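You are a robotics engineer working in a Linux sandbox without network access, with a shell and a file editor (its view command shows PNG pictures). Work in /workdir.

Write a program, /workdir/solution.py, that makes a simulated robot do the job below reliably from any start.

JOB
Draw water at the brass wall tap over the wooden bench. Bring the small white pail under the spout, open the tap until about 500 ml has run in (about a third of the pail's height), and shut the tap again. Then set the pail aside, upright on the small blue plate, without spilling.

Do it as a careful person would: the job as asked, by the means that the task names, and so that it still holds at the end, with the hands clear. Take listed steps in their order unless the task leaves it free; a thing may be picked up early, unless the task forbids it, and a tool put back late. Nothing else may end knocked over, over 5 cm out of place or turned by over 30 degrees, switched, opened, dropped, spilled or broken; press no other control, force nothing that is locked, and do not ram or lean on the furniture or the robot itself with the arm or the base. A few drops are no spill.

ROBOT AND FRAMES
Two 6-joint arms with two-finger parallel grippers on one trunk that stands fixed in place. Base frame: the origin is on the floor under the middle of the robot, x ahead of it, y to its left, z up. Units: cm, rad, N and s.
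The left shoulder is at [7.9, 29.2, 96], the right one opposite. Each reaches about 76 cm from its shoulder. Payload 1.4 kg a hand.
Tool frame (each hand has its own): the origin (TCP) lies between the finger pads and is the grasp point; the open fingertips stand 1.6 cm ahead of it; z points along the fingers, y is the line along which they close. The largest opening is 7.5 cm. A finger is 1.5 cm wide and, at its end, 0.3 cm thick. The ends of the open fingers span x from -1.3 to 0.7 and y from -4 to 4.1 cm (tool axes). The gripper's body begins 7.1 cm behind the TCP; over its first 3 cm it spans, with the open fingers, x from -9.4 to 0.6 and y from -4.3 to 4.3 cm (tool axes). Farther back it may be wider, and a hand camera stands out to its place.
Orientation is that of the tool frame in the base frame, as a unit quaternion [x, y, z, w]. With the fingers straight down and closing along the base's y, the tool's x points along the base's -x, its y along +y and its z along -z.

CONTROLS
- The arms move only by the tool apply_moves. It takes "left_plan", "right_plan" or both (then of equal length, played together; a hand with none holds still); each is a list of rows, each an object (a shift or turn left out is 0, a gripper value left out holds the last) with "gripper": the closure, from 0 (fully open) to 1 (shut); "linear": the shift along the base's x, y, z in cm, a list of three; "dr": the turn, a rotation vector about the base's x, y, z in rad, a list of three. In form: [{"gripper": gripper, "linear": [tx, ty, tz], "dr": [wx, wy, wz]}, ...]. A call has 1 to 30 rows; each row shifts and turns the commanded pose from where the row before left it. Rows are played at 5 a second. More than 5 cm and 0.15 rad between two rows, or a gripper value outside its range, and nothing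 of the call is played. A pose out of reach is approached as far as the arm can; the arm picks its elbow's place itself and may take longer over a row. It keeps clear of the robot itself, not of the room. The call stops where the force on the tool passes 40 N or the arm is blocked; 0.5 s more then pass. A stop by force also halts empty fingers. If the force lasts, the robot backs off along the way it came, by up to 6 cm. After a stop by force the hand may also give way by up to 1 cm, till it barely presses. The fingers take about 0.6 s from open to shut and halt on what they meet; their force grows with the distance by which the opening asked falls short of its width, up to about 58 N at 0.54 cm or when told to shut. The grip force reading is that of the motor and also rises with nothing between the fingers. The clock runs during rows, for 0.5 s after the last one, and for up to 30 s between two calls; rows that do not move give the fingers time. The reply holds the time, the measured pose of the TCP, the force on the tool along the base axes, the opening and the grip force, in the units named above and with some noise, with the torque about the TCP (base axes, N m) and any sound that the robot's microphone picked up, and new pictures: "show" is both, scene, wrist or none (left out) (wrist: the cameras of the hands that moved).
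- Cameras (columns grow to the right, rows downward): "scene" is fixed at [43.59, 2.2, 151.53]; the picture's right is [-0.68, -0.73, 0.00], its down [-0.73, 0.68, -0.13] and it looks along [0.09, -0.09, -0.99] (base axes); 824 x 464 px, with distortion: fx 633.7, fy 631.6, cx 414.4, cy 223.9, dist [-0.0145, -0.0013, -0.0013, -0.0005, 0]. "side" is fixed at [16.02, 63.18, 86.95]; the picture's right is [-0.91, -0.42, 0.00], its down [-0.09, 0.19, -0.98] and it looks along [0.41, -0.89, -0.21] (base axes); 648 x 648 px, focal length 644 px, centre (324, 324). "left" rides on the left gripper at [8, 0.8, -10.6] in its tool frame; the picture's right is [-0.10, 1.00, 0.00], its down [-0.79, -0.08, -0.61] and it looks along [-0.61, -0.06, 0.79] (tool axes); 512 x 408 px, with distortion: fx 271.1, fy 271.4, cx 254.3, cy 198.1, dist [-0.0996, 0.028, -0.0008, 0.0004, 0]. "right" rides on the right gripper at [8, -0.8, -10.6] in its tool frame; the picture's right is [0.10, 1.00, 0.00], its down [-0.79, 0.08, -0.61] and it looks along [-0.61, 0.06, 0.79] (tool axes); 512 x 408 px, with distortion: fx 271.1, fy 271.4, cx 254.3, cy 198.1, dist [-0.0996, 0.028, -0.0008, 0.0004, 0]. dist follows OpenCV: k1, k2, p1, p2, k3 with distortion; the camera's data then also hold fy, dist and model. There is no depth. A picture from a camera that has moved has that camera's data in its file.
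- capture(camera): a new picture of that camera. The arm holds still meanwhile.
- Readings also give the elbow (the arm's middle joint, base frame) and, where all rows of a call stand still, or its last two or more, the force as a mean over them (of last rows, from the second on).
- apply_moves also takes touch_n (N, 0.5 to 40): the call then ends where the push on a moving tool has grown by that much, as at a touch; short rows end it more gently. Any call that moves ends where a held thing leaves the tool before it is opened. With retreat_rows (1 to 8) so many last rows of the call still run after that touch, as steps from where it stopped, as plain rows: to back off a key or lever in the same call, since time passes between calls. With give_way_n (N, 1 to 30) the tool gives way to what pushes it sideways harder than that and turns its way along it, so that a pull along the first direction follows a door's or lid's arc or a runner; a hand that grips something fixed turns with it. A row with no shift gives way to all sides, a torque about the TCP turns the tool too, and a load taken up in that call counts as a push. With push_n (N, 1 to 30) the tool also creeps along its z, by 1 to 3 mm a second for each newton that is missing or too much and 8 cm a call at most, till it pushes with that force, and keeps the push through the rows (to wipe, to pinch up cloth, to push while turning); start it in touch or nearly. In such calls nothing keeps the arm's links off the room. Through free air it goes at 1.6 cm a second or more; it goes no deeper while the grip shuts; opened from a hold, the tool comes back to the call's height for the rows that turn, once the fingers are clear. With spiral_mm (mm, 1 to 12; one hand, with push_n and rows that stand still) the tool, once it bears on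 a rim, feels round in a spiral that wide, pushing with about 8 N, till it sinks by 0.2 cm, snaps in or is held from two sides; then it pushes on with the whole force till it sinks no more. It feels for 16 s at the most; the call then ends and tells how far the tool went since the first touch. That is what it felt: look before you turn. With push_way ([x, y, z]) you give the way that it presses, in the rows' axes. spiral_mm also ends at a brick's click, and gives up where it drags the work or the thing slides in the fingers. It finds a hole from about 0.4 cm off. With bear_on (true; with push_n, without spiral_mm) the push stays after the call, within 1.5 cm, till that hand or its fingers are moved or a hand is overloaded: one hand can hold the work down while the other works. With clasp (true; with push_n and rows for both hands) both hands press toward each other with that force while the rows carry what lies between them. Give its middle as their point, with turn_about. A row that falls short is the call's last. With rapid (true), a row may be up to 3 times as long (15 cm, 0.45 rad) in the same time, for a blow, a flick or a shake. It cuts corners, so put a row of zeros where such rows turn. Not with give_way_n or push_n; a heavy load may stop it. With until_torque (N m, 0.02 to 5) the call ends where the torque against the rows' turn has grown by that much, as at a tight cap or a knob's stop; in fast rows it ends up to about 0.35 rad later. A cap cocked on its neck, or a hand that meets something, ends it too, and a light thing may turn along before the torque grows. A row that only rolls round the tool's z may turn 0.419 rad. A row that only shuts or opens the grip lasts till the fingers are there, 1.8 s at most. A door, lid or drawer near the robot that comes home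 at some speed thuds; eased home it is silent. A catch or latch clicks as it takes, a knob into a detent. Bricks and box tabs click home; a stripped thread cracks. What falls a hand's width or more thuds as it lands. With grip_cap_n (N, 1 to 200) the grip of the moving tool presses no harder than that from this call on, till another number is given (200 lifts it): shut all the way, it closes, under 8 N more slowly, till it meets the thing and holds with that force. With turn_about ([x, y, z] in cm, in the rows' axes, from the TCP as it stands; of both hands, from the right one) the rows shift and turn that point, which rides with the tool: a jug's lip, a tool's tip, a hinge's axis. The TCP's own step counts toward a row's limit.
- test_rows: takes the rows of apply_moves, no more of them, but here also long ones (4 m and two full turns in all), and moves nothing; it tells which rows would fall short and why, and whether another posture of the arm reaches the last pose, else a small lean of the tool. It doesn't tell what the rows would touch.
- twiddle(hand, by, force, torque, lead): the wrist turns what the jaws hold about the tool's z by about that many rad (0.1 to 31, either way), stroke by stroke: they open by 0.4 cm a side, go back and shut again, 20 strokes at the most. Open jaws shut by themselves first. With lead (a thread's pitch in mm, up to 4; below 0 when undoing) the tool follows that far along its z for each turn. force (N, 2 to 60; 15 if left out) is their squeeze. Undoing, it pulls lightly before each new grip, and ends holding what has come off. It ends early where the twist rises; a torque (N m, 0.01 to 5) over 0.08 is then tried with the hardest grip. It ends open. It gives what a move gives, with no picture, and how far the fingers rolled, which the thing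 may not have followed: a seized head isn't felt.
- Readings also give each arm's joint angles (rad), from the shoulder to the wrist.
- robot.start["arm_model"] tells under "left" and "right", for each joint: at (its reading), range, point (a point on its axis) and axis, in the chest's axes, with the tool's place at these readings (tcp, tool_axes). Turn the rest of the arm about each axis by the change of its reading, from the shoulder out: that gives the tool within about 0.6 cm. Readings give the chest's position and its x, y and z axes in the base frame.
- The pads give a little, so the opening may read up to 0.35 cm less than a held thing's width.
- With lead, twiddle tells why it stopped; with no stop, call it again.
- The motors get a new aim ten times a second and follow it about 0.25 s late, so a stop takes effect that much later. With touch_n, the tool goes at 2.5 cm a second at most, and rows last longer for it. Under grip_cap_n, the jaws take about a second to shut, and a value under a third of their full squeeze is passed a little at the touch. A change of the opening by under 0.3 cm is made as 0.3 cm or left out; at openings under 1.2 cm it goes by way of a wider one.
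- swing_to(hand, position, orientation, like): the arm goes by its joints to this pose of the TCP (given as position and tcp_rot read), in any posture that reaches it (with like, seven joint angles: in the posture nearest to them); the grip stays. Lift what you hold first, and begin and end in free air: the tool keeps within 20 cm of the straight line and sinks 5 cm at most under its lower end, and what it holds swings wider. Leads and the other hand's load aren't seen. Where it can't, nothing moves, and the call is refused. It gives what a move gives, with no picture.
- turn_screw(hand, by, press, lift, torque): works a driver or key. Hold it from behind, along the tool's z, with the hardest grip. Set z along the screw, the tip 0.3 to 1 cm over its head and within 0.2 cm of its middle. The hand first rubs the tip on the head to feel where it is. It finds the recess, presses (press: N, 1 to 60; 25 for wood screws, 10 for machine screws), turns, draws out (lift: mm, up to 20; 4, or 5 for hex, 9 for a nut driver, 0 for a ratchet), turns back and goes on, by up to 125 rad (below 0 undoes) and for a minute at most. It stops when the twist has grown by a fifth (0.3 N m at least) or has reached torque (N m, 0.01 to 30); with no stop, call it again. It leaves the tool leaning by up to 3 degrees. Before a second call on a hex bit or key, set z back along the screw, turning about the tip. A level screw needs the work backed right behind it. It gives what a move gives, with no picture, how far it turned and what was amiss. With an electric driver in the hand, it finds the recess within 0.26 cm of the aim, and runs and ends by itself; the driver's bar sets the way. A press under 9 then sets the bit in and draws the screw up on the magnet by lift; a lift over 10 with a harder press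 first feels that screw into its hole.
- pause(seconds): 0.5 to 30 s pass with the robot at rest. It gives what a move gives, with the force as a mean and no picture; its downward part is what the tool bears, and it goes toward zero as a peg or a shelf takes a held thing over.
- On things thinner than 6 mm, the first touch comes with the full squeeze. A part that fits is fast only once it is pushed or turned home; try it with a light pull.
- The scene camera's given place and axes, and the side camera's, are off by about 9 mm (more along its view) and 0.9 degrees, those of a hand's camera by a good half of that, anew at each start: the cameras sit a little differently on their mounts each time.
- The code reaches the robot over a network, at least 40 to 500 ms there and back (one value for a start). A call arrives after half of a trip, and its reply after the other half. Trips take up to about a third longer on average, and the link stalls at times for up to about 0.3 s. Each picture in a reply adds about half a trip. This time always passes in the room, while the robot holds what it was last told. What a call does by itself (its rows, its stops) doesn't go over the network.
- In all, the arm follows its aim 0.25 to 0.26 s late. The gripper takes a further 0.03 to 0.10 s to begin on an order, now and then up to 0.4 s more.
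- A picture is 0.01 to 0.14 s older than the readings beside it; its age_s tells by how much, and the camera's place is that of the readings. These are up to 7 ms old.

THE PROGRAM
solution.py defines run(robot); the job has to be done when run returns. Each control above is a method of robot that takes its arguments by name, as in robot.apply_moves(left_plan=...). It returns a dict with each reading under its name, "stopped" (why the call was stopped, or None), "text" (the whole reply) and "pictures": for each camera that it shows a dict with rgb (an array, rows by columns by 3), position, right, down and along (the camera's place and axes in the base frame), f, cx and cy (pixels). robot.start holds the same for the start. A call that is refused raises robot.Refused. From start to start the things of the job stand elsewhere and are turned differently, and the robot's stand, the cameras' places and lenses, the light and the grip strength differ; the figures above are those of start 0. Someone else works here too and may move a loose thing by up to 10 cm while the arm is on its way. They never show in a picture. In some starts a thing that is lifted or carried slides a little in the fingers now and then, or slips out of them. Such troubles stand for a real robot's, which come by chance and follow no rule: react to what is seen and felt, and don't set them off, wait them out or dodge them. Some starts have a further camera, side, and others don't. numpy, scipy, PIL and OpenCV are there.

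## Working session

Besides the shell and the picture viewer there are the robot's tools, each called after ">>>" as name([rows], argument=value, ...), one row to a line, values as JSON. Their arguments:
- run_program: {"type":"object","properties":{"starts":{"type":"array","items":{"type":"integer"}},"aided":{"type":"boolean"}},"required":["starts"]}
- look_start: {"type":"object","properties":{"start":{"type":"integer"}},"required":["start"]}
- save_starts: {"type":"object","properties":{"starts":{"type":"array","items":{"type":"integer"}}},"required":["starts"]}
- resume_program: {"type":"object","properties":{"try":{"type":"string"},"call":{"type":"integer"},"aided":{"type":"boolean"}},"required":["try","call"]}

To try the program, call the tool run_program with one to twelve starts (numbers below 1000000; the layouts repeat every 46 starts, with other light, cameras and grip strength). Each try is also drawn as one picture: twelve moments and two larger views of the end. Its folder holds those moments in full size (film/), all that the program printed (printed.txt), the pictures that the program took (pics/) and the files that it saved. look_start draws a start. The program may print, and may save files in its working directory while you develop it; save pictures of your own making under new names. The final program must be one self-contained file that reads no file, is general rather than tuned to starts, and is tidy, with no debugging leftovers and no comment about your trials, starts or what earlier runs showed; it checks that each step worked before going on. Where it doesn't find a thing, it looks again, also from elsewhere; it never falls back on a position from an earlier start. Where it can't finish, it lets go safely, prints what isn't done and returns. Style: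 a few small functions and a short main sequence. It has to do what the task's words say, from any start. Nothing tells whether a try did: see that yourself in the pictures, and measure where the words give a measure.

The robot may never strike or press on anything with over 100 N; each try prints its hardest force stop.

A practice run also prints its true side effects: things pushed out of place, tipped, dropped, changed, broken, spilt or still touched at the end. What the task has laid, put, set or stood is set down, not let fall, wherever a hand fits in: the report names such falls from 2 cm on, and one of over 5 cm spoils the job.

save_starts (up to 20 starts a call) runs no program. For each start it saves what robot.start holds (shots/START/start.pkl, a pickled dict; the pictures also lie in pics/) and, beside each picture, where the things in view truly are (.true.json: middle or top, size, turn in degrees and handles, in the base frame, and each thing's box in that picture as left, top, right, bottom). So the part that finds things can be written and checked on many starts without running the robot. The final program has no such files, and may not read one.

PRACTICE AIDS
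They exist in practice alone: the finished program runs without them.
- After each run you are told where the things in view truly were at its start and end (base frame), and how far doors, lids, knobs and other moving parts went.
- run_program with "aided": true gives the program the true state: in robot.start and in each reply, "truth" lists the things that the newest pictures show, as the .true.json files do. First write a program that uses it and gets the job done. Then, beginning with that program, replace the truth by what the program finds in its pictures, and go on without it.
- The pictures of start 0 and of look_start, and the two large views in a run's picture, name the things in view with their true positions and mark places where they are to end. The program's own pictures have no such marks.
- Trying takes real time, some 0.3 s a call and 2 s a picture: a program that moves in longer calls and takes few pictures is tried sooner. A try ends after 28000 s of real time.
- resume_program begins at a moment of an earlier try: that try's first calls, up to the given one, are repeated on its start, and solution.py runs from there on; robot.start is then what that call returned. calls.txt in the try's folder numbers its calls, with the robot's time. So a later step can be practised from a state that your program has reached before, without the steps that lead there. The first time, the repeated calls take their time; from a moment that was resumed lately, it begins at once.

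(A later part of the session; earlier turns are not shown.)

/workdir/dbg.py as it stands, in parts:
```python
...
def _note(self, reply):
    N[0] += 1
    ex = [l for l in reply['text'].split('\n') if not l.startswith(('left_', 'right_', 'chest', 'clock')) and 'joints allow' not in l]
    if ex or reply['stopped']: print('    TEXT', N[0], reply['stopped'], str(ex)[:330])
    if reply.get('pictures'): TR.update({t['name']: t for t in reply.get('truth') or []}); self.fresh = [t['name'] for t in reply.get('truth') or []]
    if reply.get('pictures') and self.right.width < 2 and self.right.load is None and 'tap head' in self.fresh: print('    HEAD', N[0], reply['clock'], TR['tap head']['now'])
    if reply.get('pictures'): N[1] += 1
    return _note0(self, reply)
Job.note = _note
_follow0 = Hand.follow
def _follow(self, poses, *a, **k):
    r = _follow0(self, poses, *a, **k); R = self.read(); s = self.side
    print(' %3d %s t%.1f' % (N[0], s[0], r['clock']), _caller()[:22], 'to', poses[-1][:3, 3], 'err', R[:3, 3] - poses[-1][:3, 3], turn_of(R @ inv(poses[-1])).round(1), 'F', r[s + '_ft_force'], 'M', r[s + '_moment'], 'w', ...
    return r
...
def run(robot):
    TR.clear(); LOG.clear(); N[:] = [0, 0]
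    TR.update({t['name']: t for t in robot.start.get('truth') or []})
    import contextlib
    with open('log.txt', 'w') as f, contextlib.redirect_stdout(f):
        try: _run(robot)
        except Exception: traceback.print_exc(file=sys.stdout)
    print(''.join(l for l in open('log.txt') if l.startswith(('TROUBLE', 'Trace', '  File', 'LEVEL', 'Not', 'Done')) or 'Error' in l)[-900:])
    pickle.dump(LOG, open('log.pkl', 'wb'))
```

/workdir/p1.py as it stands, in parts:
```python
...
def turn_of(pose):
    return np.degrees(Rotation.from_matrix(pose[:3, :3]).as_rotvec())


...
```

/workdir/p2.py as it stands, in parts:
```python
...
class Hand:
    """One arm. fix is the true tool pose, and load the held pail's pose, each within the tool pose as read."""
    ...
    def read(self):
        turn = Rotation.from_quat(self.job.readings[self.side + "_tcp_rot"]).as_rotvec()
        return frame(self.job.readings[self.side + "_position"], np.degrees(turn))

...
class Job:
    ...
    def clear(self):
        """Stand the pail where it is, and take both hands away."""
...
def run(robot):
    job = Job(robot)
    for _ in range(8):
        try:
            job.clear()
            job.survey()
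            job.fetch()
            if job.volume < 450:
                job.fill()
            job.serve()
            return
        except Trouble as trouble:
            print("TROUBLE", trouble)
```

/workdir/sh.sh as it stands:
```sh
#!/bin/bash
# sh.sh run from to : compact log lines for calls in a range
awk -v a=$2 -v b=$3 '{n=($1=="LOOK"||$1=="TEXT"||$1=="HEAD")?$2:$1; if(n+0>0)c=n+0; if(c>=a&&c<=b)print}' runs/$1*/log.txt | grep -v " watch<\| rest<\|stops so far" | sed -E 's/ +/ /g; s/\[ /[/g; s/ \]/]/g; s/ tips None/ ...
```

```bash
cd /workdir && grep -n "TEXT" runs/016_start2/log.txt | cut -c1-420 | head -20; echo; ./sh.sh 016_start3 0 150 215
```

```text
158:    TEXT 131 stopped in row 3 (left hand): the arm was blocked; the commanded pose is now the measured one ['stops so far: 1', 'stopped in row 3 (left hand): the arm was blocked; the commanded pose is now the measured one']
161:    TEXT 132 None ['stops so far: 1']
163:    TEXT 133 None ['stops so far: 1']
166:    TEXT 134 None ['stops so far: 1']
168:    TEXT 135 None ['stops so far: 1']
170:    TEXT 136 None ['stops so far: 1']
173:    TEXT 137 None ['stops so far: 1']
175:    TEXT 138 None ['stops so far: 1']
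177:    TEXT 139 None ['stops so far: 1']
179:    TEXT 140 None ['stops so far: 1']
181:    TEXT 141 None ['stops so far: 1']
183:    TEXT 142 None ['stops so far: 1']
185:    TEXT 143 None ['stops so far: 1']
188:    TEXT 144 None ['stops so far: 1']
190:    TEXT 145 None ['stops so far: 1']
192:    TEXT 146 None ['stops so far: 1']
194:    TEXT 147 None ['stops so far: 1']
197:    TEXT 148 None ['stops so far: 1']
199:    TEXT 149 None ['stops so far: 1']
202:    TEXT 150 stopped in row 8 (left hand): the force on the tool passed its limit at 45 N (the readings are from after the stop); the commanded pose is now the measured one ['stops so far: 2, the hardest at 45 N', 'stopped in row 8 (left hand): the force on the tool passed its limit at 45 N (the readings are from after the stop); the commanded pose is now the measured one']

LOOK 3 right t6.0 survey<_run_code {'tap': 0.95, 'plate': 0.97, 'pail': 0.97} fix [0.2 -0.34 0.1] [-1.91 -1.2 -0.5]
 head -0.0 (true 0.0) plate [44.95 4.91] true [44.1, 4.1, 46.2] pail [45.74 -13.99 52.02] lean 0.4 true [44.9, -15.1, 52.0] 0
 5 r grip 6 -> 6.01 0.2
 6 r t14.9 take<fetch to [46.98 -23.54 66.74] err [-0.27 0.03 0.04] [-0.3 0.7 0.2] F [-4.2, 1.2, 4.9] M [-0.03, 0.09, -0.07] w 6.01 el 2.068
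LOOK 7 right t16.0 take<fetch {'tap': 0.43, 'plate': 0.16, 'pail': 0.94} fix [0.18 -0.3 0.45] [-1.73 -1.31 -0.88] tips [-0.33 -0.48 -0.71]
 pail [45.51 -12.65 51.96] lean 0.4 true [44.9, -15.1, 52.0] 0
 8 r t18.7 take<fetch to [46.79 -21.85 61.79] err [0.12 -0.26 0.05] [0.1 -0.2 0.] F [-2.7, -0.7, 4.8] M [-0.03, -0.03, 0.04] w 6.01 el 1.991
LOOK 9 right t19.9 take<fetch {'tap': 0.45, 'plate': 0.94, 'pail': 0.73} fix [0.11 -0.24 0.5] [-2.47 -1.2 -0.77]
 plate [44.6 5.56] true [44.1, 4.1, 46.2] pail [49.07 -19.46 52.15] lean 1.1 true [48.7, -21.7, 52.0] 0
 10 r t22.9 take<fetch to [48.88 -28.72 62.04] err [0.14 0.39 0.03] [0.3 -0.4 0.8] F [-2.6, 0.4, 2.0] M [0.02, -0.01, 0.02] w 6.01 el 1.957
LOOK 11 right t24.1 take<fetch {'tap': 0.28, 'plate': 0.1, 'pail': 0.88} fix [0.09 -0.3 0.82] [-3.26 -1.29 -0.86] tips [-0.36 -0.48 -0.75]
 pail [49.43 -19.55 52.11] lean 1.0 true [48.7, -21.7, 52.0] 0
 12 r t28.0 take<fetch to [53.07 -27.09 55.24] err [-0.07 -0.56 -0.06] [-0.4 0.5 -1.] F [-0.7, -0.2, 3.3] M [-0.03, 0.05, -0.01] w 6.01 el 1.759
 13 r grip 0 -> 1.02 55.3
 14 r t31.0 hold<take<fetch to [53.13 -27.46 56.55] err [-0.97 0.01 -1.27] [-0.4 1.2 0.3] F [1.6, 0.2, -6.5] M [-0.08, 0.0, -0.03] w 1.01 el 1.792
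 15 r t32.9 hold<take<fetch to [53.13 -27.46 56.55] err [-0.15 0.01 -0.22] [-0.1 0.7 0.1] F [0.2, -0.3, -7.4] M [-0.13, -0.1, 0.02] w 1.01 el 1.794
LOOK 17 left t38.2 hold<take<fetch {'tap': 0.03, 'plate': 0.0, 'pail': 0.59} fix [-0.42 -0.11 0.39] [-0.93 0.29 -0.58]
 pail [50.26 -19.38 52.71] lean 2.8 true [50.0, -21.8, 53.4] 3
 18 r t40.7 hold<take<fetch to [52.01 -27.35 57.41] err [-0.14 -0.09 -0.05] [1. 0.9 -0.2] F [1.6, -1.3, -5.1] M [0.02, 0.04, 0.08] w 0.92 el 1.881
LOOK 20 left t43.1 hold<take<fetch {'tap': 0.03, 'plate': 0.0, 'pail': 0.67} fix [-0.41 -0.06 0.41] [-1.05 0.75 -0.26]
 pail [49.54 -19.48 53.49] lean 2.9 true [49.2, -21.8, 54.3] 3
 22 r t50.7 carry<fetch to [49.92 -22.09 57.45] err [0.18 -0.31 0.11] [-0.7 -0.7 -0.7] F [0.8, 0.3, -4.3] M [-0.07, -0.01, -0.03] w 0.91 el 1.925
 23 r t53.5 carry<fetch to [48.97 -16.26 59.73] err [-0.01 0.02 0.18] [0.5 -0.4 0.5] F [-1.5, -1.3, -2.1] M [-0.05, -0.01, 0.07] w 0.91 el 1.969
LOOK 25 left t58.2 fetch {'tap': 0.82, 'plate': 0.32, 'pail': 0.68} fix [-0.58 -2.07 0.88] [-1.76 -0.45 -3.07]
 head -0.2 (true 0.0) plate [44.09 4.22] true [44.1, 4.1, 46.2] pail [45.17 -12.47 56.48] lean 2.5 true [44.8, -11.9, 56.8] 1
 26 r t63.1 set_down<fetch to [48.78 -16.34 54.28] err [0.68 0.27 0.86] [-0.2 -0.9 0.7] F [-1.4, -1.3, 2.6] M [-0.07, -0.03, 0.05] w 0.91 el 1.803
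LOOK 28 left t66.0 set_down<fetch {'tap': 0.89, 'plate': 0.39, 'pail': 0.68} fix [-0.95 -2.92 0.87] [-0.82 -0.75 -2.38]
 head -0.2 (true 0.0) plate [44.01 4.24] true [44.1, 4.1, 46.2] pail [45.97 -12.25 51.61] lean 2.4 true [45.4, -11.5, 52.2] 1
 29 r grip 4 -> 4.0 0.1
 30 r t70.8 let_go<set_down<fetch to [45.85 -18.55 63.18] err [-0.48 0.17 -0.75] [-0.1 0.9 -0.3] F [0.9, 0.9, -3.2] M [-0.05, -0.01, -0.07] w 4.0 el 2.185
 31 r grip 7.5 -> 7.5 0.0
 34 l grip 6 -> 6.01 0.0
 35 l t80.9 take<fetch to [48.78 -5.17 64.8] err [-0.05 0.03 0.11] [0.4 0.1 -0.3] F [-7.6, 5.1, 5.5] M [0.03, -0.04, -0.01] w 6.01 el 1.328
LOOK 36 left t82.0 take<fetch {'tap': 0.55, 'plate': 0.0, 'pail': 0.93} fix [0.21 -2.65 0.07] [0.27 -2.45 -0.96] tips [0.18 0.7 0.17]
 head -0.3 (true 0.0) pail [46.21 -11.85 51.56] lean 1.9 true [45.3, -11.4, 52.0] 0
 37 l t84.9 take<fetch to [48.02 -5.19 61.91] err [0.32 0.03 0.25] [-0.5 -0.1 0.2] F [-4.4, 3.6, 5.1] M [0.05, 0.05, 0.02] w 6.01 el 1.328
LOOK 38 left t86.0 take<fetch {'tap': 0.55, 'plate': 0.0, 'pail': 0.9} fix [-0.23 -2.24 0.35] [0.09 -1.8 -1.16] tips [0.12 0.67 0.19]
 head -0.1 (true 0.0) pail [45.43 -11.9 51.89] lean 0.6 true [45.3, -11.4, 52.0] 0
 39 l t90.2 take<fetch to [50.89 -8.5 55.07] err [0.27 -0.19 0.31] [-0.3 -0. -0.1] F [-3.4, 3.0, 5.6] M [0.0, 0.04, -0.04] w 6.01 el 1.112
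 40 l grip 0 -> 0.84 55.5
 41 l t93.8 hold<take<fetch to [51.24 -8.86 59.41] err [-1.26 1.13 -2.5] [2.1 1.9 -0.] F [3.0, -3.2, -5.2] M [0.0, -0.1, -0.04] w 0.84 el 1.251
 42 l t95.8 hold<take<fetch to [51.24 -8.86 59.41] err [-0.36 0.4 -0.61] [0.8 0.7 0.] F [2.1, -1.4, -5.6] M [0.06, -0.1, 0.02] w 0.84 el 1.257
 43 l t97.3 hold<take<fetch to [51.24 -8.86 59.41] err [-0.18 0.14 -0.24] [0.3 0.4 0.] F [0.1, -0.2, -3.3] M [0.02, -0.06, 0.02] w 0.84 el 1.255
LOOK 45 right t100.8 hold<take<fetch {'tap': 0.84, 'plate': 0.97, 'pail': 0.58} fix [-0.75 -1.38 1.1] [-2.04 -1.7 -0.83]
 head -0.2 (true 0.0) plate [44.05 4.5] true [44.1, 4.1, 46.2] pail [46.23 -11.88 56.29] lean 3.8 true [46.4, -12.6, 55.9] 3
 46 l t103.2 hold<take<fetch to [50.18 -9.04 59.18] err [0.43 -0.23 0.38] [-1.1 -0.3 0.2] F [2.1, -2.6, -5.3] M [-0.02, -0.06, -0.03] w 0.83 el 1.257
 47 l t104.8 hold<take<fetch to [50.18 -9.04 59.18] err [0.01 0.04 0.04] [-0.2 -0.1 -0.] F [3.4, -2.6, -7.2] M [-0.02, -0.13, -0.06] w 0.83 el 1.267
LOOK 49 right t107.4 hold<take<fetch {'tap': 0.89, 'plate': 0.82, 'pail': 0.72} fix [-0.98 -1.71 0.9] [-1.94 -2.13 -0.56]
 head -0.1 (true 0.0) plate [43.9 4.24] true [44.1, 4.1, 46.2] pail [44.7 -12.62 56.4] lean 1.9 true [45.6, -12.7, 55.6] 0
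 50 l t109.8 hold<take<fetch to [50.79 -8.37 58.87] err [-0.29 -0.2 0.27] [-0.1 -0. -0.5] F [-2.0, 0.8, -1.4] M [-0.03, -0.04, 0.01] w 0.76 el 1.262
LOOK 52 right t112.2 hold<take<fetch {'tap': 0.89, 'plate': 0.82, 'pail': 0.76} fix [-1.44 -1.96 1.03] [-2.15 -2.31 -0.31]
 head -0.0 (true 0.0) plate [43.49 3.95] true [44.1, 4.1, 46.2] pail [44.69 -12.64 56.31] lean 2.1 true [45.9, -12.4, 55.4] 2
 54 l t118.4 carry<fill to [51.23 -1.27 58.66] err [-0.21 0.01 -0.32] [0.9 0.4 0.2] F [2.4, -2.9, -4.9] M [0.12, 0.02, 0.05] w 0.76 el 1.466
 55 l t121.1 carry<fill to [53.7 5.36 58.66] err [0.09 -0.25 0.2] [-0.4 -0.2 -0.3] F [2.0, -1.7, -3.8] M [0.15, 0.0, 0.05] w 0.76 el 1.55
 56 l t123.9 carry<fill to [56.21 10.04 59.1] err [-0.29 -0.12 -0.07] [-0.2 -0.2 -0.4] F [-1.6, 0.7, -3.2] M [0.02, -0.12, -0.07] w 0.76 el 1.473
 57 l t126.8 carry<fill to [58.79 12.93 60.67] err [0.7 -0.27 1.09] [-0.4 -1.1 -0.2] F [-7.2, 1.9, 1.1] M [-0.04, -0.11, -0.01] w 0.76 el 1.197
 58 l t128.3 carry<fill to [58.79 12.93 60.67] err [0.64 -0.29 0.91] [-0.4 -0.9 -0.2] F [0.4, -0.9, 1.4] M [0.02, 0.04, -0.07] w 0.76 el 1.194
 59 l t129.8 carry<fill to [58.79 12.93 60.67] err [-0.08 0.13 -0.12] [0.3 0.1 0.2] F [0.8, -1.1, 1.5] M [0.02, 0.03, -0.03] w 0.76 el 1.197
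 60 l t131.2 hold<fill to [58.79 12.93 60.67] err [-0.1 0.12 -0.17] [0.3 0.1 0.2] F [0.1, 0.7, 0.9] M [0.05, -0.02, 0.0] w 0.74 el 1.197
LOOK 62 right t136.0 hold<fill {'tap': 0.95, 'plate': 0.0, 'pail': 0.7} fix [-0.58 -1.99 0.45] [-1.58 -2.78 -0.3]
 head -0.1 (true 0.0) pail [56.04 9.16 55.67] lean 14.4 true [55.1, 8.4, 56.6] 17
 63 l t138.3 hold<fill to [57.98 11.69 61.68] err [-0.81 0.64 -1.39] [0.6 1.2 0.2] F [-2.8, 1.1, -1.9] M [0.05, -0.09, -0.03] w 0.74 el 1.171
 64 l t140.0 hold<fill to [57.98 11.69 61.68] err [-0.12 0.1 -0.35] [0.3 0.3 0.2] F [2.0, -1.0, -4.0] M [0.06, -0.08, -0.02] w 0.74 el 1.157
LOOK 66 right t142.4 hold<fill {'tap': 0.86, 'plate': 0.12, 'pail': 0.73} fix [-0.59 -1.71 0.31] [-1.96 -2.81 -0.44]
 head -0.1 (true 0.0) pail [55.32 7.98 56.68] lean 14.9 true [54.3, 7.2, 57.6] 18
 68 l t150.8 carry<fill to [63.3 6.91 59.05] err [0.58 -0.34 1.4] [-0.1 -0.7 0.1] F [-5.3, 1.9, 2.1] M [0.14, -0.02, -0.02] w 0.69 el 0.853
 69 l t152.4 carry<fill to [63.3 6.91 59.05] err [0.23 -0.17 0.09] [-0.1 -0.5 -0.] F [-7.0, 2.3, 2.8] M [0.14, -0.06, 0.02] w 0.69 el 0.838
 70 l t153.8 hold<fill to [63.3 6.91 59.05] err [0.07 -0.11 -0.05] [-0.3 -0.3 -0.1] F [1.5, -0.6, -0.7] M [0.14, -0.04, 0.03] w 0.69 el 0.85
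LOOK 72 right t158.5 hold<fill {'tap': 0.95, 'plate': 0.0, 'pail': 0.62} fix [-1.06 -2.15 0.74] [-1.71 -2.91 -0.26]
 head 0.1 (true 0.0) pail [60.65 1.97 55.24] lean 0.5 true [60.1, 1.6, 55.5] 3
 73 l t160.8 hold<fill to [63.94 7.36 58.69] err [0.07 -0. 0.25] [0. -0.1 0.3] F [-7.7, 2.6, 3.5] M [0.05, -0.08, 0.06] w 0.69 el 0.806
LOOK 75 right t163.1 hold<fill {'tap': 0.91, 'plate': 0.0, 'pail': 0.66} fix [-1.02 -2.34 0.76] [-1.53 -2.85 0.24]
 head 0.1 (true 0.0) pail [61.32 2.29 55.62] lean 0.3 true [60.9, 2.0, 55.6] 3
 76 l t167.2 hold<fill to [65.1 6.65 58.83] err [0.07 -0.07 -0.15] [0.4 0.4 -0.4] F [3.6, -1.4, -1.0] M [0.23, 0.08, -0.03] w 0.69 el 0.984
LOOK 78 right t169.5 hold<fill {'tap': 0.94, 'plate': 0.0, 'pail': 0.69} fix [-1.16 -2.5 0.78] [-1.22 -2.91 0.46]
 head 0.0 (true 0.0) pail [62.89 0.97 56.13] lean 16.4 true [62.6, 0.7, 56.0] 15
 79 r grip 4.5 -> 4.49 0.0
 80 r t175.0 draw<fill to [59.97 -0.85 76.38] err [-0.07 -0.09 -0.08] [-0.1 1. -0.3] F [-6.6, -5.3, 4.8] M [0.01, -0.03, -0.03] w 4.49 el 1.557
LOOK 81 right t176.1 draw<fill {'tap': 0.67, 'plate': 0.0, 'pail': 0.08} fix [-0.64 -2.35 0.49] [-1.99 -3.46 -1.51] tips [-0.34 -0.5 -0.88]
 head -0.1 (true 0.0) 
 82 r t178.8 draw<fill to [62.64 -0.2 74.21] err [-0.12 0.42 0.43] [0.6 -1.4 -0.4] F [-6.4, -2.6, 3.2] M [0.05, -0.05, -0.05] w 4.49 el 1.361
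LOOK 83 right t179.9 draw<fill {'tap': 0.63, 'plate': 0.0, 'pail': 0.03} fix [-0.56 -2.06 0.8] [-2.56 -2.14 -1.37] tips [-0.37 -0.49 -0.82]
 head 0.2 (true 0.0) 
 84 r t182.9 draw<fill to [66.16 -0.5 73.6] err [0.13 0.01 -0.07] [-0. -0.1 0.] F [-6.3, -3.2, 3.2] M [0.07, -0.07, -0.07] w 4.49 el 1.129
 85 r grip 0 -> 1.01 56.2
 86 r t188.1 draw<fill to [67.25 -2.65 73.55] err [-0.27 -0.1 0.19] [0.2 0.6 0.1] F [-6.9, -2.4, 3.6] M [-0.06, -0.08, -0.27] w 1.01 el 1.131
 HEAD 87 189.3 45.4
 89 r t199.8 draw<fill to [66.35 1.15 73.55] err [0.02 -1.2 -0.14] [-5.9 1.2 -0.7] F [-22.1, -13.8, 11.7] M [0.23, -0.3, 1.02] w 1.15 el 0.929
 HEAD 90 200.8 -0.0
 91 r t202.7 draw<fill to [66.33 -0.38 73.55] err [0.13 0.16 -0.12] [-0.4 -0.9 -1.2] F [-4.6, 0.8, 4.3] M [-0.36, 0.14, 0.4] w 1.04 el 1.096
 92 r grip 4 -> 4.02 0.1
 93 r t206.5 let_go<draw<fill to [60.73 0.56 79.25] err [-0.01 -0.54 -1.73] [-0.1 1.1 0.3] F [3.9, 1.5, -4.6] M [-0.01, 0.02, 0.07] w 4.02 el 1.529
 94 r t208.0 let_go<draw<fill to [60.73 0.56 79.25] err [0.05 0.07 0.03] [0.3 -0.2 -0.1] F [6.0, 4.4, -4.8] M [0.03, -0.01, 0.03] w 4.02 el 1.529
 95 r grip 7.5 -> 7.5 0.0
LOOK 97 right t214.2 fill {'tap': 0.91, 'plate': 0.0, 'pail': 0.72} fix [-0.6 -1.88 0.92] [-1.78 -1.92 0.48]
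 head 0.2 (true -0.0) pail [61.26 2. 53.51] lean 12.3 true [60.8, 1.7, 53.6] 11
 98 l t216.7 hold<fill to [65.01 6.55 59.23] err [-1.36 0.83 -2.67] [2.1 3.2 -0.1] F [-1.4, 0.4, -4.5] M [0.37, -0.11, -0.01] w 0.73 el 1.021
 99 l t218.7 hold<fill to [65.01 6.55 59.23] err [-0.77 0.47 -1.81] [1. 1.5 0.2] F [1.4, -1.2, -9.2] M [0.38, -0.03, 0.01] w 0.73 el 1.019
 100 l t220.5 hold<fill to [65.01 6.55 59.23] err [0.28 -0.01 -0.07] [-0. -0.1 0.3] F [2.8, -1.1, -11.0] M [0.39, -0.08, 0.01] w 0.73 el 1.016
LOOK 102 right t223.2 hold<fill {'tap': 0.93, 'plate': 0.0, 'pail': 0.72} fix [-0.99 -2.03 0.94] [-1.81 -2.41 0.48]
 head 0.2 (true -0.0) pail [63.02 0.96 56.64] lean 18.5 true [62.9, 1.0, 56.2] 17
 103 r grip 4.5 -> 4.49 0.0
 104 r t228.8 draw<fill to [59.86 -1.16 75.97] err [0.16 -0.12 -0.12] [0.1 1. 0.4] F [-2.0, -2.3, 3.3] M [-0.02, 0.09, 0.05] w 4.49 el 1.574
LOOK 105 right t229.8 draw<fill {'tap': 0.69, 'plate': 0.0, 'pail': 0.09} fix [-0.47 -2.29 0.68] [-2.25 -2.51 -1.81] tips [-0.34 -0.49 -0.85]
 head 0.3 (true -0.0) 
 106 r t232.8 draw<fill to [62.49 -0.27 74.02] err [-0.08 0.31 0.36] [0.3 -0.5 0.1] F [-4.9, -2.5, 3.2] M [0.02, -0.05, 0.05] w 4.49 el 1.381
LOOK 107 right t233.9 draw<fill {'tap': 0.7, 'plate': 0.0, 'pail': 0.07} fix [-0.58 -2.1 0.8] [-2.36 -2.19 -1.4] tips [-0.35 -0.5 -0.84]
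 head 0.5 (true -0.0) 
 108 r t237.2 draw<fill to [66.2 -0.47 73.59] err [-0.07 0.08 0.03] [0.2 -0.1 -0.4] F [-5.3, -2.8, 3.5] M [0.07, -0.07, -0.07] w 4.49 el 1.134
 109 r grip 0 -> 1.01 56.2
 110 r t241.9 draw<fill to [67.14 -2.79 73.64] err [-0.29 -0.18 0.12] [0.4 0.6 0.6] F [-18.8, -5.8, 8.8] M [0.12, -0.36, -0.39] w 1.01 el 1.155
 HEAD 111 243.0 44.9
 113 r t253.5 draw<fill to [66.17 1.22 73.64] err [0.1 -1.23 -0.11] [-6.1 1.3 -1.2] F [-19.2, -13.0, 9.8] M [0.08, -0.19, 0.99] w 1.15 el 0.915
 HEAD 114 254.7 -0.0
 115 r t256.6 draw<fill to [66.15 -0.34 73.64] err [0.19 0.15 -0.15] [-0.5 -0.8 -1.5] F [-6.0, 0.1, 4.7] M [-0.22, 0.06, 0.47] w 1.02 el 1.091
 116 r grip 4 -> 4.02 0.1
 117 r t260.6 let_go<draw<fill to [60.76 0.62 79.37] err [-0.23 -0.42 -1.74] [-0.3 1.4 0.5] F [5.8, 2.4, -5.8] M [-0.05, 0.01, 0.07] w 4.02 el 1.531
 118 r t262.1 let_go<draw<fill to [60.76 0.62 79.37] err [-0.09 0.02 -0.2] [0.3 -0.1 -0.2] F [1.6, 0.7, -3.1] M [0.07, -0.04, 0.03] w 4.02 el 1.531
 119 r grip 7.5 -> 7.5 0.1
LOOK 121 right t268.2 fill {'tap': 0.91, 'plate': 0.0, 'pail': 0.63} fix [-0.73 -2. 0.95] [-1.64 -2.02 0.46]
 head 0.4 (true -0.0) pail [61.89 0.84 56.06] lean 16.7 true [62.0, 1.3, 55.1] 14
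 122 l t270.6 hold<fill to [65.59 6.9 58.91] err [-0.51 0.1 -0.76] [0.5 1.4 -0.3] F [-14.2, 4.5, 2.1] M [0.47, -0.31, 0.02] w 0.74 el 0.981
 123 l t272.6 hold<fill to [65.59 6.9 58.91] err [-1.94 1.28 -3.01] [5. 5.6 0.2] F [-0.6, 0.2, -1.5] M [0.41, 0.14, 0.01] w 0.76 el 0.97
TROUBLE the left arm met something
LOOK 125 right t276.1 clear {'tap': 0.77, 'plate': 0.48, 'pail': 0.63} fix [-0.59 -2.08 0.87] [-1.89 -2.07 -0.29]
 head 0.9 (true -0.0) plate [44.13 4.36] true [44.1, 4.1, 46.2] pail [60.94 2.68 53.17] lean 8.3 true [61.1, 2.8, 52.8] 8
 126 l t280.5 set_down<clear to [63.2 8.58 54.2] err [0.7 -0.6 1.4] [-2.6 -2. -0.1] F [-7.8, 2.8, 1.9] M [0.23, -0.06, 0.02] w 0.74 el 0.836
LOOK 128 right t282.9 set_down<clear {'tap': 0.74, 'plate': 0.55, 'pail': 0.65} fix [-0.63 -1.96 0.85] [-1.75 -2. -0.04]
 head 1.0 (true -0.0) plate [44.13 4.44] true [44.1, 4.1, 46.2] pail [61.04 2.71 52.75] lean 3.7 true [61.1, 2.8, 52.3] 3
 129 l grip 4 -> 4.05 0.0
 130 l t287.5 let_go<set_down<clear to [59.88 9.29 63.65] err [0.29 -0.04 -0.16] [-0.3 -0.5 -0.1] F [5.3, -1.5, -3.7] M [0.02, 0.03, -0.02] w 4.05 el 1.463
 131 l grip 7.5 -> 7.5 0.0
LOOK 135 right t298.7 survey<_run_code {'tap': 0.96, 'plate': 0.96, 'pail': 0.84} fix [-0.78 -1.45 1.24] [-2.71 -1.85 0.27]
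 head 1.3 (true -0.0) plate [43.89 3.96] true [44.1, 4.1, 46.2] pail [61.58 2.56 51.97] lean 2.3 true [61.3, 2.7, 52.0] 0
 137 l grip 6 -> 6.01 0.1
 138 l t307.7 take<fetch to [60.83 10.31 65.95] err [0.2 0.38 0.53] [0.4 -0.5 0.4] F [-3.8, 1.1, 2.7] M [0.07, 0.0, 0.08] w 6.01 el 1.162
LOOK 139 left t308.8 take<fetch {'tap': 0.4, 'plate': 0.0, 'pail': 0.88} fix [0.56 -2.24 0.47] [0.08 -1.63 -1.31] tips [0.14 0.73 0.25]
 pail [62.29 2.35 51.96] lean 0.7 true [61.3, 2.7, 52.0] 0
 140 l t312.0 take<fetch to [61.43 9.14 61.9] err [-0.04 -0.14 0.01] [-0.5 -0. -0.2] F [-7.8, 2.8, 4.1] M [-0.06, 0.0, -0.03] w 6.01 el 0.958
LOOK 141 left t313.1 take<fetch {'tap': 0.34, 'plate': 0.0, 'pail': 0.89} fix [0.57 -2.17 0.41] [0.12 -1.58 -0.96]
 pail [62.47 2.35 51.93] lean 0.7 true [61.3, 2.7, 52.0] 0
 142 l t317.3 take<fetch to [65.43 7.36 55.05] err [0.4 -0.08 0.37] [0.2 -0.3 -0.1] F [-7.9, 4.1, 7.1] M [-0.05, 0.0, 0.01] w 6.01 el 0.597
 143 l grip 0 -> 1.13 55.9
 144 l t320.7 hold<take<fetch to [65.81 6.93 58.36] err [-1.31 0.88 -2.72] [1.9 1.1 0.3] F [1.7, -1.3, -6.3] M [0.3, -0.55, 0.0] w 1.12 el 0.784
 145 l t322.7 hold<take<fetch to [65.81 6.93 58.36] err [-1.91 1.03 -2.6] [2.9 4.1 0.1] F [3.8, -1.9, -9.4] M [0.37, -0.33, -0.04] w 0.99 el 0.789
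 146 l t324.7 hold<take<fetch to [65.81 6.93 58.36] err [-1.91 1.04 -2.53] [2.7 4.9 0.5] F [-5.4, 1.8, -4.9] M [0.53, -0.37, 0.0] w 0.98 el 0.773
 147 l t327.2 hold<take<fetch to [65.81 6.93 58.36] err [-1.82 1.16 -2.37] [3.7 5.9 0.4] F [-1.9, 1.6, 1.3] M [0.42, 0.32, 0.06] w 0.8 el 0.73
TROUBLE the left arm met something
LOOK 149 right t332.0 clear {'tap': 0.77, 'plate': 0.46, 'pail': 0.48} fix [-0.46 -2.03 0.87] [-1.95 -1.96 -0.4]
 head 1.7 (true -0.0) plate [44.22 4.42] true [44.1, 4.1, 46.2] pail [60.92 2.5 51.09] lean 9.2 true [62.0, 2.5, 52.4] 4
 150 l t336.5 set_down<clear to [64.19 8.24 56.98] err [-0.47 -0.81 -0.35] [-3.1 2.7 -1.9] F [1.8, -0.3, 1.6] M [-0.19, 1.24, -0.29] w 0.78 el 0.881
```

```bash
cd /workdir && python3 - <<'E'
s=open('dbg.py').read()
s=s.replace("_follow0 = Hand.follow\n","""CMD = {}
_play0 = Hand.play
def _play(self, rows, **k):
    C = CMD.setdefault(self.side, self.read())
    for r in rows:
        C[:3, 3] += r.get('linear', 0); C[:3, :3] = Rotation.from_rotvec(r.get('dr', [0, 0, 0])).as_matrix() @ C[:3, :3]
    r = _play0(self, rows, **k)
    if r['stopped']: print('    CMD at stop', C[:3, 3]); CMD[self.side] = self.read()
    return r
Hand.play = _play
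_follow0 = Hand.follow
""")
s=s.replace("'el', r[s + '_joint angles'][3])","'el', r[s + '_joint angles'][3], 'lag', (CMD[s][:3, 3] - R[:3, 3]).round(1), turn_of(CMD[s] @ inv(R)).round(0))")
s=s.replace("TR.clear(); LOG.clear();","TR.clear(); LOG.clear(); CMD.clear();")
s=s.replace("if not l.startswith(('left_', 'right_', 'chest', 'clock'))","if not l.startswith(('left_', 'right_', 'chest', 'clock', 'stops so far'))")
open('dbg.py','w').write(s)
E
sed -i 's/for _ in range(8):/for _ in range(3):/' p2.py; cat p1.py p2.py dbg.py > solution.py; ./sh.sh 016_start4 0 400 170 | grep -n "TROUBLE\|TEXT\|grip 0" | head -40
```

```text
11: 11 r grip 0 -> 0.8 49.6
43: 44 l grip 0 -> 0.8 49.9
70: TEXT 73 None ['left hand out of reach, approached as far as the arm can: row 7 (row 7: the arm is stretched; short by 0.3 cm and 0.0 rad)']
74:TROUBLE the left arm met something
85:TROUBLE the left arm met something
98:TROUBLE the pail is not where it was
112:TROUBLE the pail is not where it was
116:TROUBLE the left arm met something
134: 131 l grip 0 -> 0.6 50.4
138:TROUBLE the left arm met something
161: 158 l grip 0 -> 0.84 50.3
200: 197 r grip 0 -> 1.0 49.7
226: 222 r grip 0 -> 1.0 49.8
258:TROUBLE the left arm met something
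277: 274 l grip 0 -> 0.88 50.0
```

>>> run_program(starts=[2], aided=true)

```text
start 2: the program ran to its end; ended at 378 s after 189 calls; force stops 1, the hardest at 40 N; side effects: side plate was pushed out of place; small berry pail is still touched; picture: runs/017_start2/film.png
truly, at the start (base frame, cm): small berry pail middle [45.6, -20.1, 52.0], turned 44.0 degrees; side plate middle [42.6, 4.6, 46.2], turned -122.0 degrees; shower flow control middle [58.9, -27.5, 104.0], turned to 0.0 degrees (shut 0.0, open 90.0); tap head middle [59.1, -5.0, 73.5], turned to 0.0 degrees (shut 0.0, open 85.0)
truly, at the end (base frame, cm): small berry pail middle [46.3, 1.9, 54.0], turned 133.0 degrees; side plate middle [49.5, 15.7, 46.3], turned -118.0 degrees; tap head middle [59.1, -5.0, 73.5], turned to -0.0 degrees (shut 0.0, open 85.0); dining bench middle [44.0, -19.9, 22.5], turned -90.0 degrees; shower flow control middle [58.9, -27.5, 104.0], turned to 0.0 degrees (shut 0.0, open 90.0)
truly, parts that move: shower flow control turns from 0 (shut) to 90 (open) degrees: 0 at the start, 0 to 0 on the way, 0 at the end; tap head turns from 0 (shut) to 85 (open) degrees: 0 at the start, 0 to 43.3 on the way, -0 at the end
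TROUBLE the left arm met something
TROUBLE the left arm met something
TROUBLE the left arm met something
```

```bash
cd /workdir && ./sh.sh 017_start2 55 190 260 | grep -v "LOOK\|^ head\|^ plate\|^ pail\| r t\| r grip" | sed 's/to \[[^]]*\] //'
```

```text
 55 l t111.3 hold<fill err [0.23 0.17 -0.02] [-0.2 0.2 0.8] F [-0.7, 0.3, -4.6] M [-0.06, -0.08, 0.05] w 1.03 el 1.492 lag [1.2 -0.4 1.5] [-0. -3. -0.]
 59 l t120.6 carry<fill err [0.6 0.42 0.67] [2.1 -1.1 -0.] F [-1.4, 0.6, -0.6] M [0.15, -0.02, 0.01] w 1.03 el 1.37 lag [0.6 -0.8 0.8] [-2. -2. -0.]
 60 l t121.9 carry<fill err [0.7 -0.38 0.94] [-0.7 -1.3 0.2] F [0.1, 1.3, 1.7] M [0.15, 0.01, 0.0] w 1.03 el 1.372 lag [-0.1 -0.4 -0.1] [-1. -0. -0.]
 61 l t123.2 carry<fill err [0.07 -0.18 0.07] [-0.6 -0.1 0.] F [-0.4, -0.1, 1.0] M [0.1, -0.02, 0.0] w 1.03 el 1.372 lag [-0.1 -0.2 -0.2] [-1. -0. -0.]
 62 l t124.3 hold<fill err [0.02 -0.16 0.04] [-0.3 -0. 0.] F [-0.6, 1.1, 1.0] M [0.03, -0.02, -0.04] w 1.03 el 1.374 lag [-0.2 -0. -0.2] [-0. -0. -0.]
 65 l t130.1 hold<fill err [-0.56 0.07 -0.37] [-0. 0.7 -0.2] F [-2.9, 1.4, 3.6] M [0.04, -0.02, 0.03] w 1.03 el 1.304 lag [0.4 -0.1 0.2] [-0. -1. -0.]
 66 l t131.4 hold<fill err [0.08 -0.02 -0.02] [0. 0. -0.4] F [-5.1, 2.2, 3.6] M [-0.03, -0.07, 0.04] w 1.03 el 1.281 lag [0.4 -0.1 0.2] [-0. -1. 0.]
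 69 l t137.3 hold<fill err [0.2 -0.04 -0.03] [0.9 -0.1 0.2] F [-0.6, -0.2, 0.8] M [0.11, 0.01, 0.03] w 1.03 el 1.391 lag [0.1 -0.1 0.2] [-1. -1. 0.]
 HEAD 80 156.5 42.5
 HEAD 83 167.3 -0.0
 90 l t180.3 hold<fill err [-1.16 0.8 -1.82] [2.2 2.8 0.] F [-4.3, 1.8, 1.0] M [0.34, -0.06, -0.01] w 1.05 el 1.384 lag [2.4 -1.6 3.6] [-6. -6. 0.]
 91 l t181.8 hold<fill err [-0.17 0.22 -0.74] [0.3 0.6 0.2] F [-2.4, 1.9, -2.0] M [0.33, -0.06, 0.0] w 1.05 el 1.368 lag [2.6 -1.8 4.4] [-6. -7. 0.]
 92 l t183.1 hold<fill err [-0.12 0.12 -0.6] [0.1 0.3 0.1] F [2.0, -1.1, -8.3] M [0.35, -0.09, -0.02] w 1.05 el 1.368 lag [2.7 -1.9 5.] [-6. -7. -0.]
 93 l t184.4 hold<fill err [-0.26 0.1 -0.6] [0.1 0.4 -0.] F [3.5, -1.4, -11.1] M [0.31, -0.11, 0.0] w 1.05 el 1.375 lag [3. -2. 5.6] [-6. -8. -0.]
 HEAD 104 203.9 43.1
 HEAD 107 214.7 -0.0
 TEXT 114 stopped in row 6 (left hand): the arm was blocked; the commanded pose is now the measured one ['stopped in row 6 (left hand): the arm was blocked; the commanded pose is now the measured one']
 CMD at stop [60.07 -1.31 64.45]
 114 l t228.1 hold<fill err [-2.22 1.87 -3.38] [6.2 4.6 1.3] F [-1.1, 0.3, 0.2] M [0.43, 0.04, 0.03] w 0.84 el 1.388 lag [0. 0. 0.] [-0. 0. -0.]
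TROUBLE the left arm met something
 117 l t237.0 set_down<clear err [1.11 -2.02 1.91] [-6.6 -3. -0.4] F [0.2, -0.2, -1.0] M [-0.01, 0.1, 0.14] w 0.84 el 1.237 lag [-1.1 2. -1.9] [7. 3. 0.]
 120 l grip 4 -> 4.05 0.0
 121 l t243.3 let_go<set_down<clear err [-0.68 0.76 -1.09] [1.2 1.7 0.1] F [2.7, -1.3, -3.4] M [-0.01, 0.02, -0.03] w 4.05 el 1.733 lag [-0.6 1.1 -0.8] [4. 1. 0.]
 122 l grip 7.5 -> 7.51 0.0
 128 l grip 6 -> 5.99 0.0
 129 l t260.6 take<fetch err [0.15 0.34 0.44] [-0. -0. 0.6] F [-3.8, 1.4, 2.6] M [0.02, 0.06, 0.0] w 5.99 el 1.518 lag [-1.2 1. -2.1] [4. 3. -2.]
 131 l t264.4 take<fetch err [0.26 -0.3 0.16] [-0.5 -0.6 -0.9] F [-4.8, 2.9, 4.1] M [-0.02, -0.02, -0.04] w 5.99 el 1.292 lag [-1.5 1.3 -2.3] [5. 3. -0.]
 133 l t269.1 take<fetch err [-0.08 0.13 -0.18] [0.5 0.6 0.2] F [-3.0, 1.5, 3.9] M [0.08, 0.11, -0.04] w 5.99 el 1.143 lag [-1.4 1.2 -2.1] [4. 3. 0.]
 134 l grip 0 -> 0.92 56.9
 135 l t272.2 hold<take<fetch err [-1.28 1.16 -2.42] [1.7 1.2 0.4] F [4.5, -1.9, -8.7] M [-0.02, -0.46, -0.03] w 0.92 el 1.239 lag [-0. 0.4 0.3] [3. 2. 0.]
 136 l t274.0 hold<take<fetch err [-1.66 1.4 -2.1] [3.2 3.7 0.6] F [2.8, -3.2, -8.7] M [0.29, -0.25, 0.09] w 0.92 el 1.234 lag [1.6 -1. 2.4] [-1. -2. -0.]
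 137 l t275.7 hold<take<fetch err [-1.62 1.12 -1.99] [3. 3.8 0.1] F [2.7, -0.3, -10.9] M [0.34, -0.21, 0.0] w 0.92 el 1.223 lag [3.3 -2.2 4.4] [-4. -5. -0.]
 138 l t277.4 hold<take<fetch err [-0.26 0.21 -0.93] [0.8 1.1 -0.2] F [1.8, -0.9, -11.2] M [0.46, -0.15, -0.01] w 0.92 el 1.203 lag [3.5 -2.4 5.3] [-4. -6. -0.]
 141 l t283.0 hold<take<fetch err [-0.03 0.12 -0.47] [0.1 0.5 -0.1] F [4.4, -2.5, -12.7] M [0.41, -0.13, -0.03] w 0.92 el 1.25 lag [3.5 -2.5 5.7] [-4. -7. -0.]
 145 l t292.4 carry<serve err [4.79 -2.93 4.5] [-6.2 -10.3 3.7] F [21.0, -16.0, -25.4] M [1.68, 0.17, 1.18] w 0.92 el 1.436 lag [-1.3 0.5 1.2] [1. 4. -4.]
 146 l t294.9 carry<serve err [4.61 -2.69 4.27] [-5.5 -9.9 2.5] F [16.8, -17.1, -18.4] M [1.24, -0.32, 1.68] w 0.92 el 1.433 lag [-5.9 3.2 -3.1] [6. 14. -6.]
 147 l t297.4 carry<serve err [3.78 -2.11 2.95] [-4.4 -6.1 -0.8] F [10.9, -11.0, -4.9] M [0.7, -0.09, 1.14] w 0.7 el 1.391 lag [-9.6 5.3 -6.] [11. 20. -5.]
 TEXT 148 stopped in row 7 (left hand): the arm was blocked; the commanded pose is now the measured one ['stopped in row 7 (left hand): the arm was blocked; the commanded pose is now the measured one']
 CMD at stop [40.68 11.56 53.54]
 148 l t300.0 carry<serve err [3.6 -2.17 1.15] [-4.8 -7.4 1.] F [-0.3, -0.8, -1.7] M [0.5, -0.04, 0.27] w 0.59 el 1.395 lag [0. 0. 0.] [-0. 0. -0.]
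TROUBLE the left arm met something
 151 l t308.7 set_down<clear err [-0.28 0.39 1.53] [0.9 2.8 -2.] F [-8.4, 5.7, 11.8] M [0.22, -0.07, -0.12] w 0.57 el 1.103 lag [0.3 -0.4 -1.6] [-1. -3. 2.]
 154 l grip 4 -> 3.97 0.1
 155 l t315.4 let_go<set_down<clear err [-0.77 0.23 -1.57] [-0.1 0.9 0.3] F [3.2, -2.0, -3.9] M [0.04, -0.03, 0.01] w 3.97 el 1.555 lag [1.1 -0.5 0.6] [-0. -4. 1.]
 156 l t316.7 let_go<set_down<clear err [-0.31 0.04 -0.25] [-0.2 0.4 0.4] F [-0.2, -0.5, -2.4] M [-0.06, -0.04, 0.03] w 3.97 el 1.553 lag [1.4 -0.6 0.8] [-0. -4. 1.]
 157 l grip 7.5 -> 7.45 0.1
 163 l grip 6 -> 5.97 0.1
 164 l t333.5 take<fetch err [0.2 0.31 0.44] [0. -0.4 0.6] F [-3.8, 1.3, 2.7] M [0.07, -0.03, 0.04] w 5.97 el 1.567 lag [0.7 -0.6 -0.4] [-0. -3. 1.]
 166 l t337.2 take<fetch err [-0.23 -0.03 -0.02] [-0.2 0.1 -0.7] F [-3.7, 2.0, 4.6] M [-0.02, 0.09, -0.05] w 5.97 el 1.482 lag [0.9 -0.6 -0.4] [0. -3. 1.]
 168 l t341.8 take<fetch err [0.22 -0.1 0.11] [0.2 0.1 -0.1] F [-3.1, 1.7, 5.4] M [0.09, 0.15, -0.03] w 5.97 el 1.29 lag [0.7 -0.5 -0.5] [-0. -3. 2.]
 169 l grip 0 -> 0.78 57.0
 170 l t346.2 hold<take<fetch err [-1.47 1.29 -2.9] [2.1 1.4 0.6] F [-0.9, 0.4, -6.5] M [0.05, -0.42, 0.02] w 0.78 el 1.185 lag [2.4 -1.6 2.6] [-3. -5. 1.]
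 171 l t348.1 hold<take<fetch err [-2.03 1.46 -2.19] [3.3 3.9 -0.1] F [4.7, -2.9, -13.7] M [0.37, -0.28, 0.03] w 0.78 el 1.175 lag [4.4 -3. 4.7] [-6. -9. 1.]
 172 l t349.8 hold<take<fetch err [-0.16 0.4 -0.59] [1. 0.6 -0.] F [4.8, -2.7, -12.7] M [0.42, -0.33, 0.01] w 0.78 el 1.161 lag [4.6 -3.4 5.3] [-7. -9. 1.]
 173 l t351.1 hold<take<fetch err [0.26 -0.03 0.19] [0.1 -0.2 0.1] F [6.3, -2.8, -12.2] M [0.42, -0.35, -0.01] w 0.78 el 1.169 lag [4.3 -3.4 5.1] [-7. -9. 1.]
 176 l t357.0 hold<take<fetch err [1.38 -0.3 0.88] [-1. -2.8 1.] F [7.9, -3.3, -14.0] M [0.45, -0.42, 0.19] w 0.78 el 1.26 lag [3. -3.1 4.3] [-6. -6. -0.]
 177 l t358.5 hold<take<fetch err [1.29 -0.27 0.83] [-1.1 -2.5 1.1] F [10.2, -4.7, -15.2] M [0.7, -0.25, 0.35] w 0.78 el 1.264 lag [1.7 -2.8 3.4] [-5. -4. -1.]
 178 l t360.0 hold<take<fetch err [1.19 -0.28 0.83] [-1.1 -2.7 1.2] F [15.6, -7.0, -18.2] M [0.75, -0.18, 0.52] w 0.78 el 1.272 lag [0.5 -2.6 2.6] [-4. -1. -3.]
 179 l t361.5 hold<take<fetch err [1.09 -0.26 0.83] [-0.8 -2.2 1.2] F [10.2, -4.6, -14.3] M [1.03, -0.15, 0.76] w 0.78 el 1.262 lag [-0.6 -2.3 1.8] [-3. 1. -4.]
 182 l t366.1 hold<take<fetch err [1.11 -0.97 1.58] [-2. -1.4 0.2] F [1.4, 0.9, -5.7] M [0.74, -0.24, 0.63] w 0.78 el 1.216 lag [-1.7 -1.3 0.2] [-1. 3. -4.]
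 183 l t367.6 hold<take<fetch err [1.05 -0.87 1.37] [-1.8 -1.7 -0.2] F [4.7, -2.0, -4.6] M [0.46, -0.31, 0.59] w 0.78 el 1.223 lag [-2.8 -0.4 -1.2] [0. 5. -3.]
 184 l t369.1 hold<take<fetch err [0.51 -0.68 0.23] [-1.1 -1.1 -0.2] F [6.8, -4.1, -6.6] M [0.57, -0.13, 0.64] w 0.78 el 1.222 lag [-3.3 0.2 -1.4] [1. 6. -3.]
 185 l t370.4 hold<take<fetch err [0.45 -0.64 0.16] [-1.2 -1.2 -0.1] F [9.8, -5.7, -8.1] M [0.57, -0.14, 0.68] w 0.78 el 1.23 lag [-3.8 0.9 -1.5] [3. 7. -3.]
 TEXT 189 stopped in row 8 (left hand): the force on the tool passed its limit at 40 N (the readings are from after the stop); the commanded pose is now the measured one ['stopped in row 8 (left hand): the force on the tool passed its limit at 40 N (the readin
 CMD at stop [46.14 7.8 58.65]
 189 l t378.0 carry<serve err [2.46 -1.44 -2.08] [0.7 -4.9 6.6] F [-0.8, -0.1, -5.8] M [0.38, -0.45, 0.09] w 0.78 el 1.307 lag [0. 0. 0.] [0. -0. 0.]
TROUBLE the left arm met something
```

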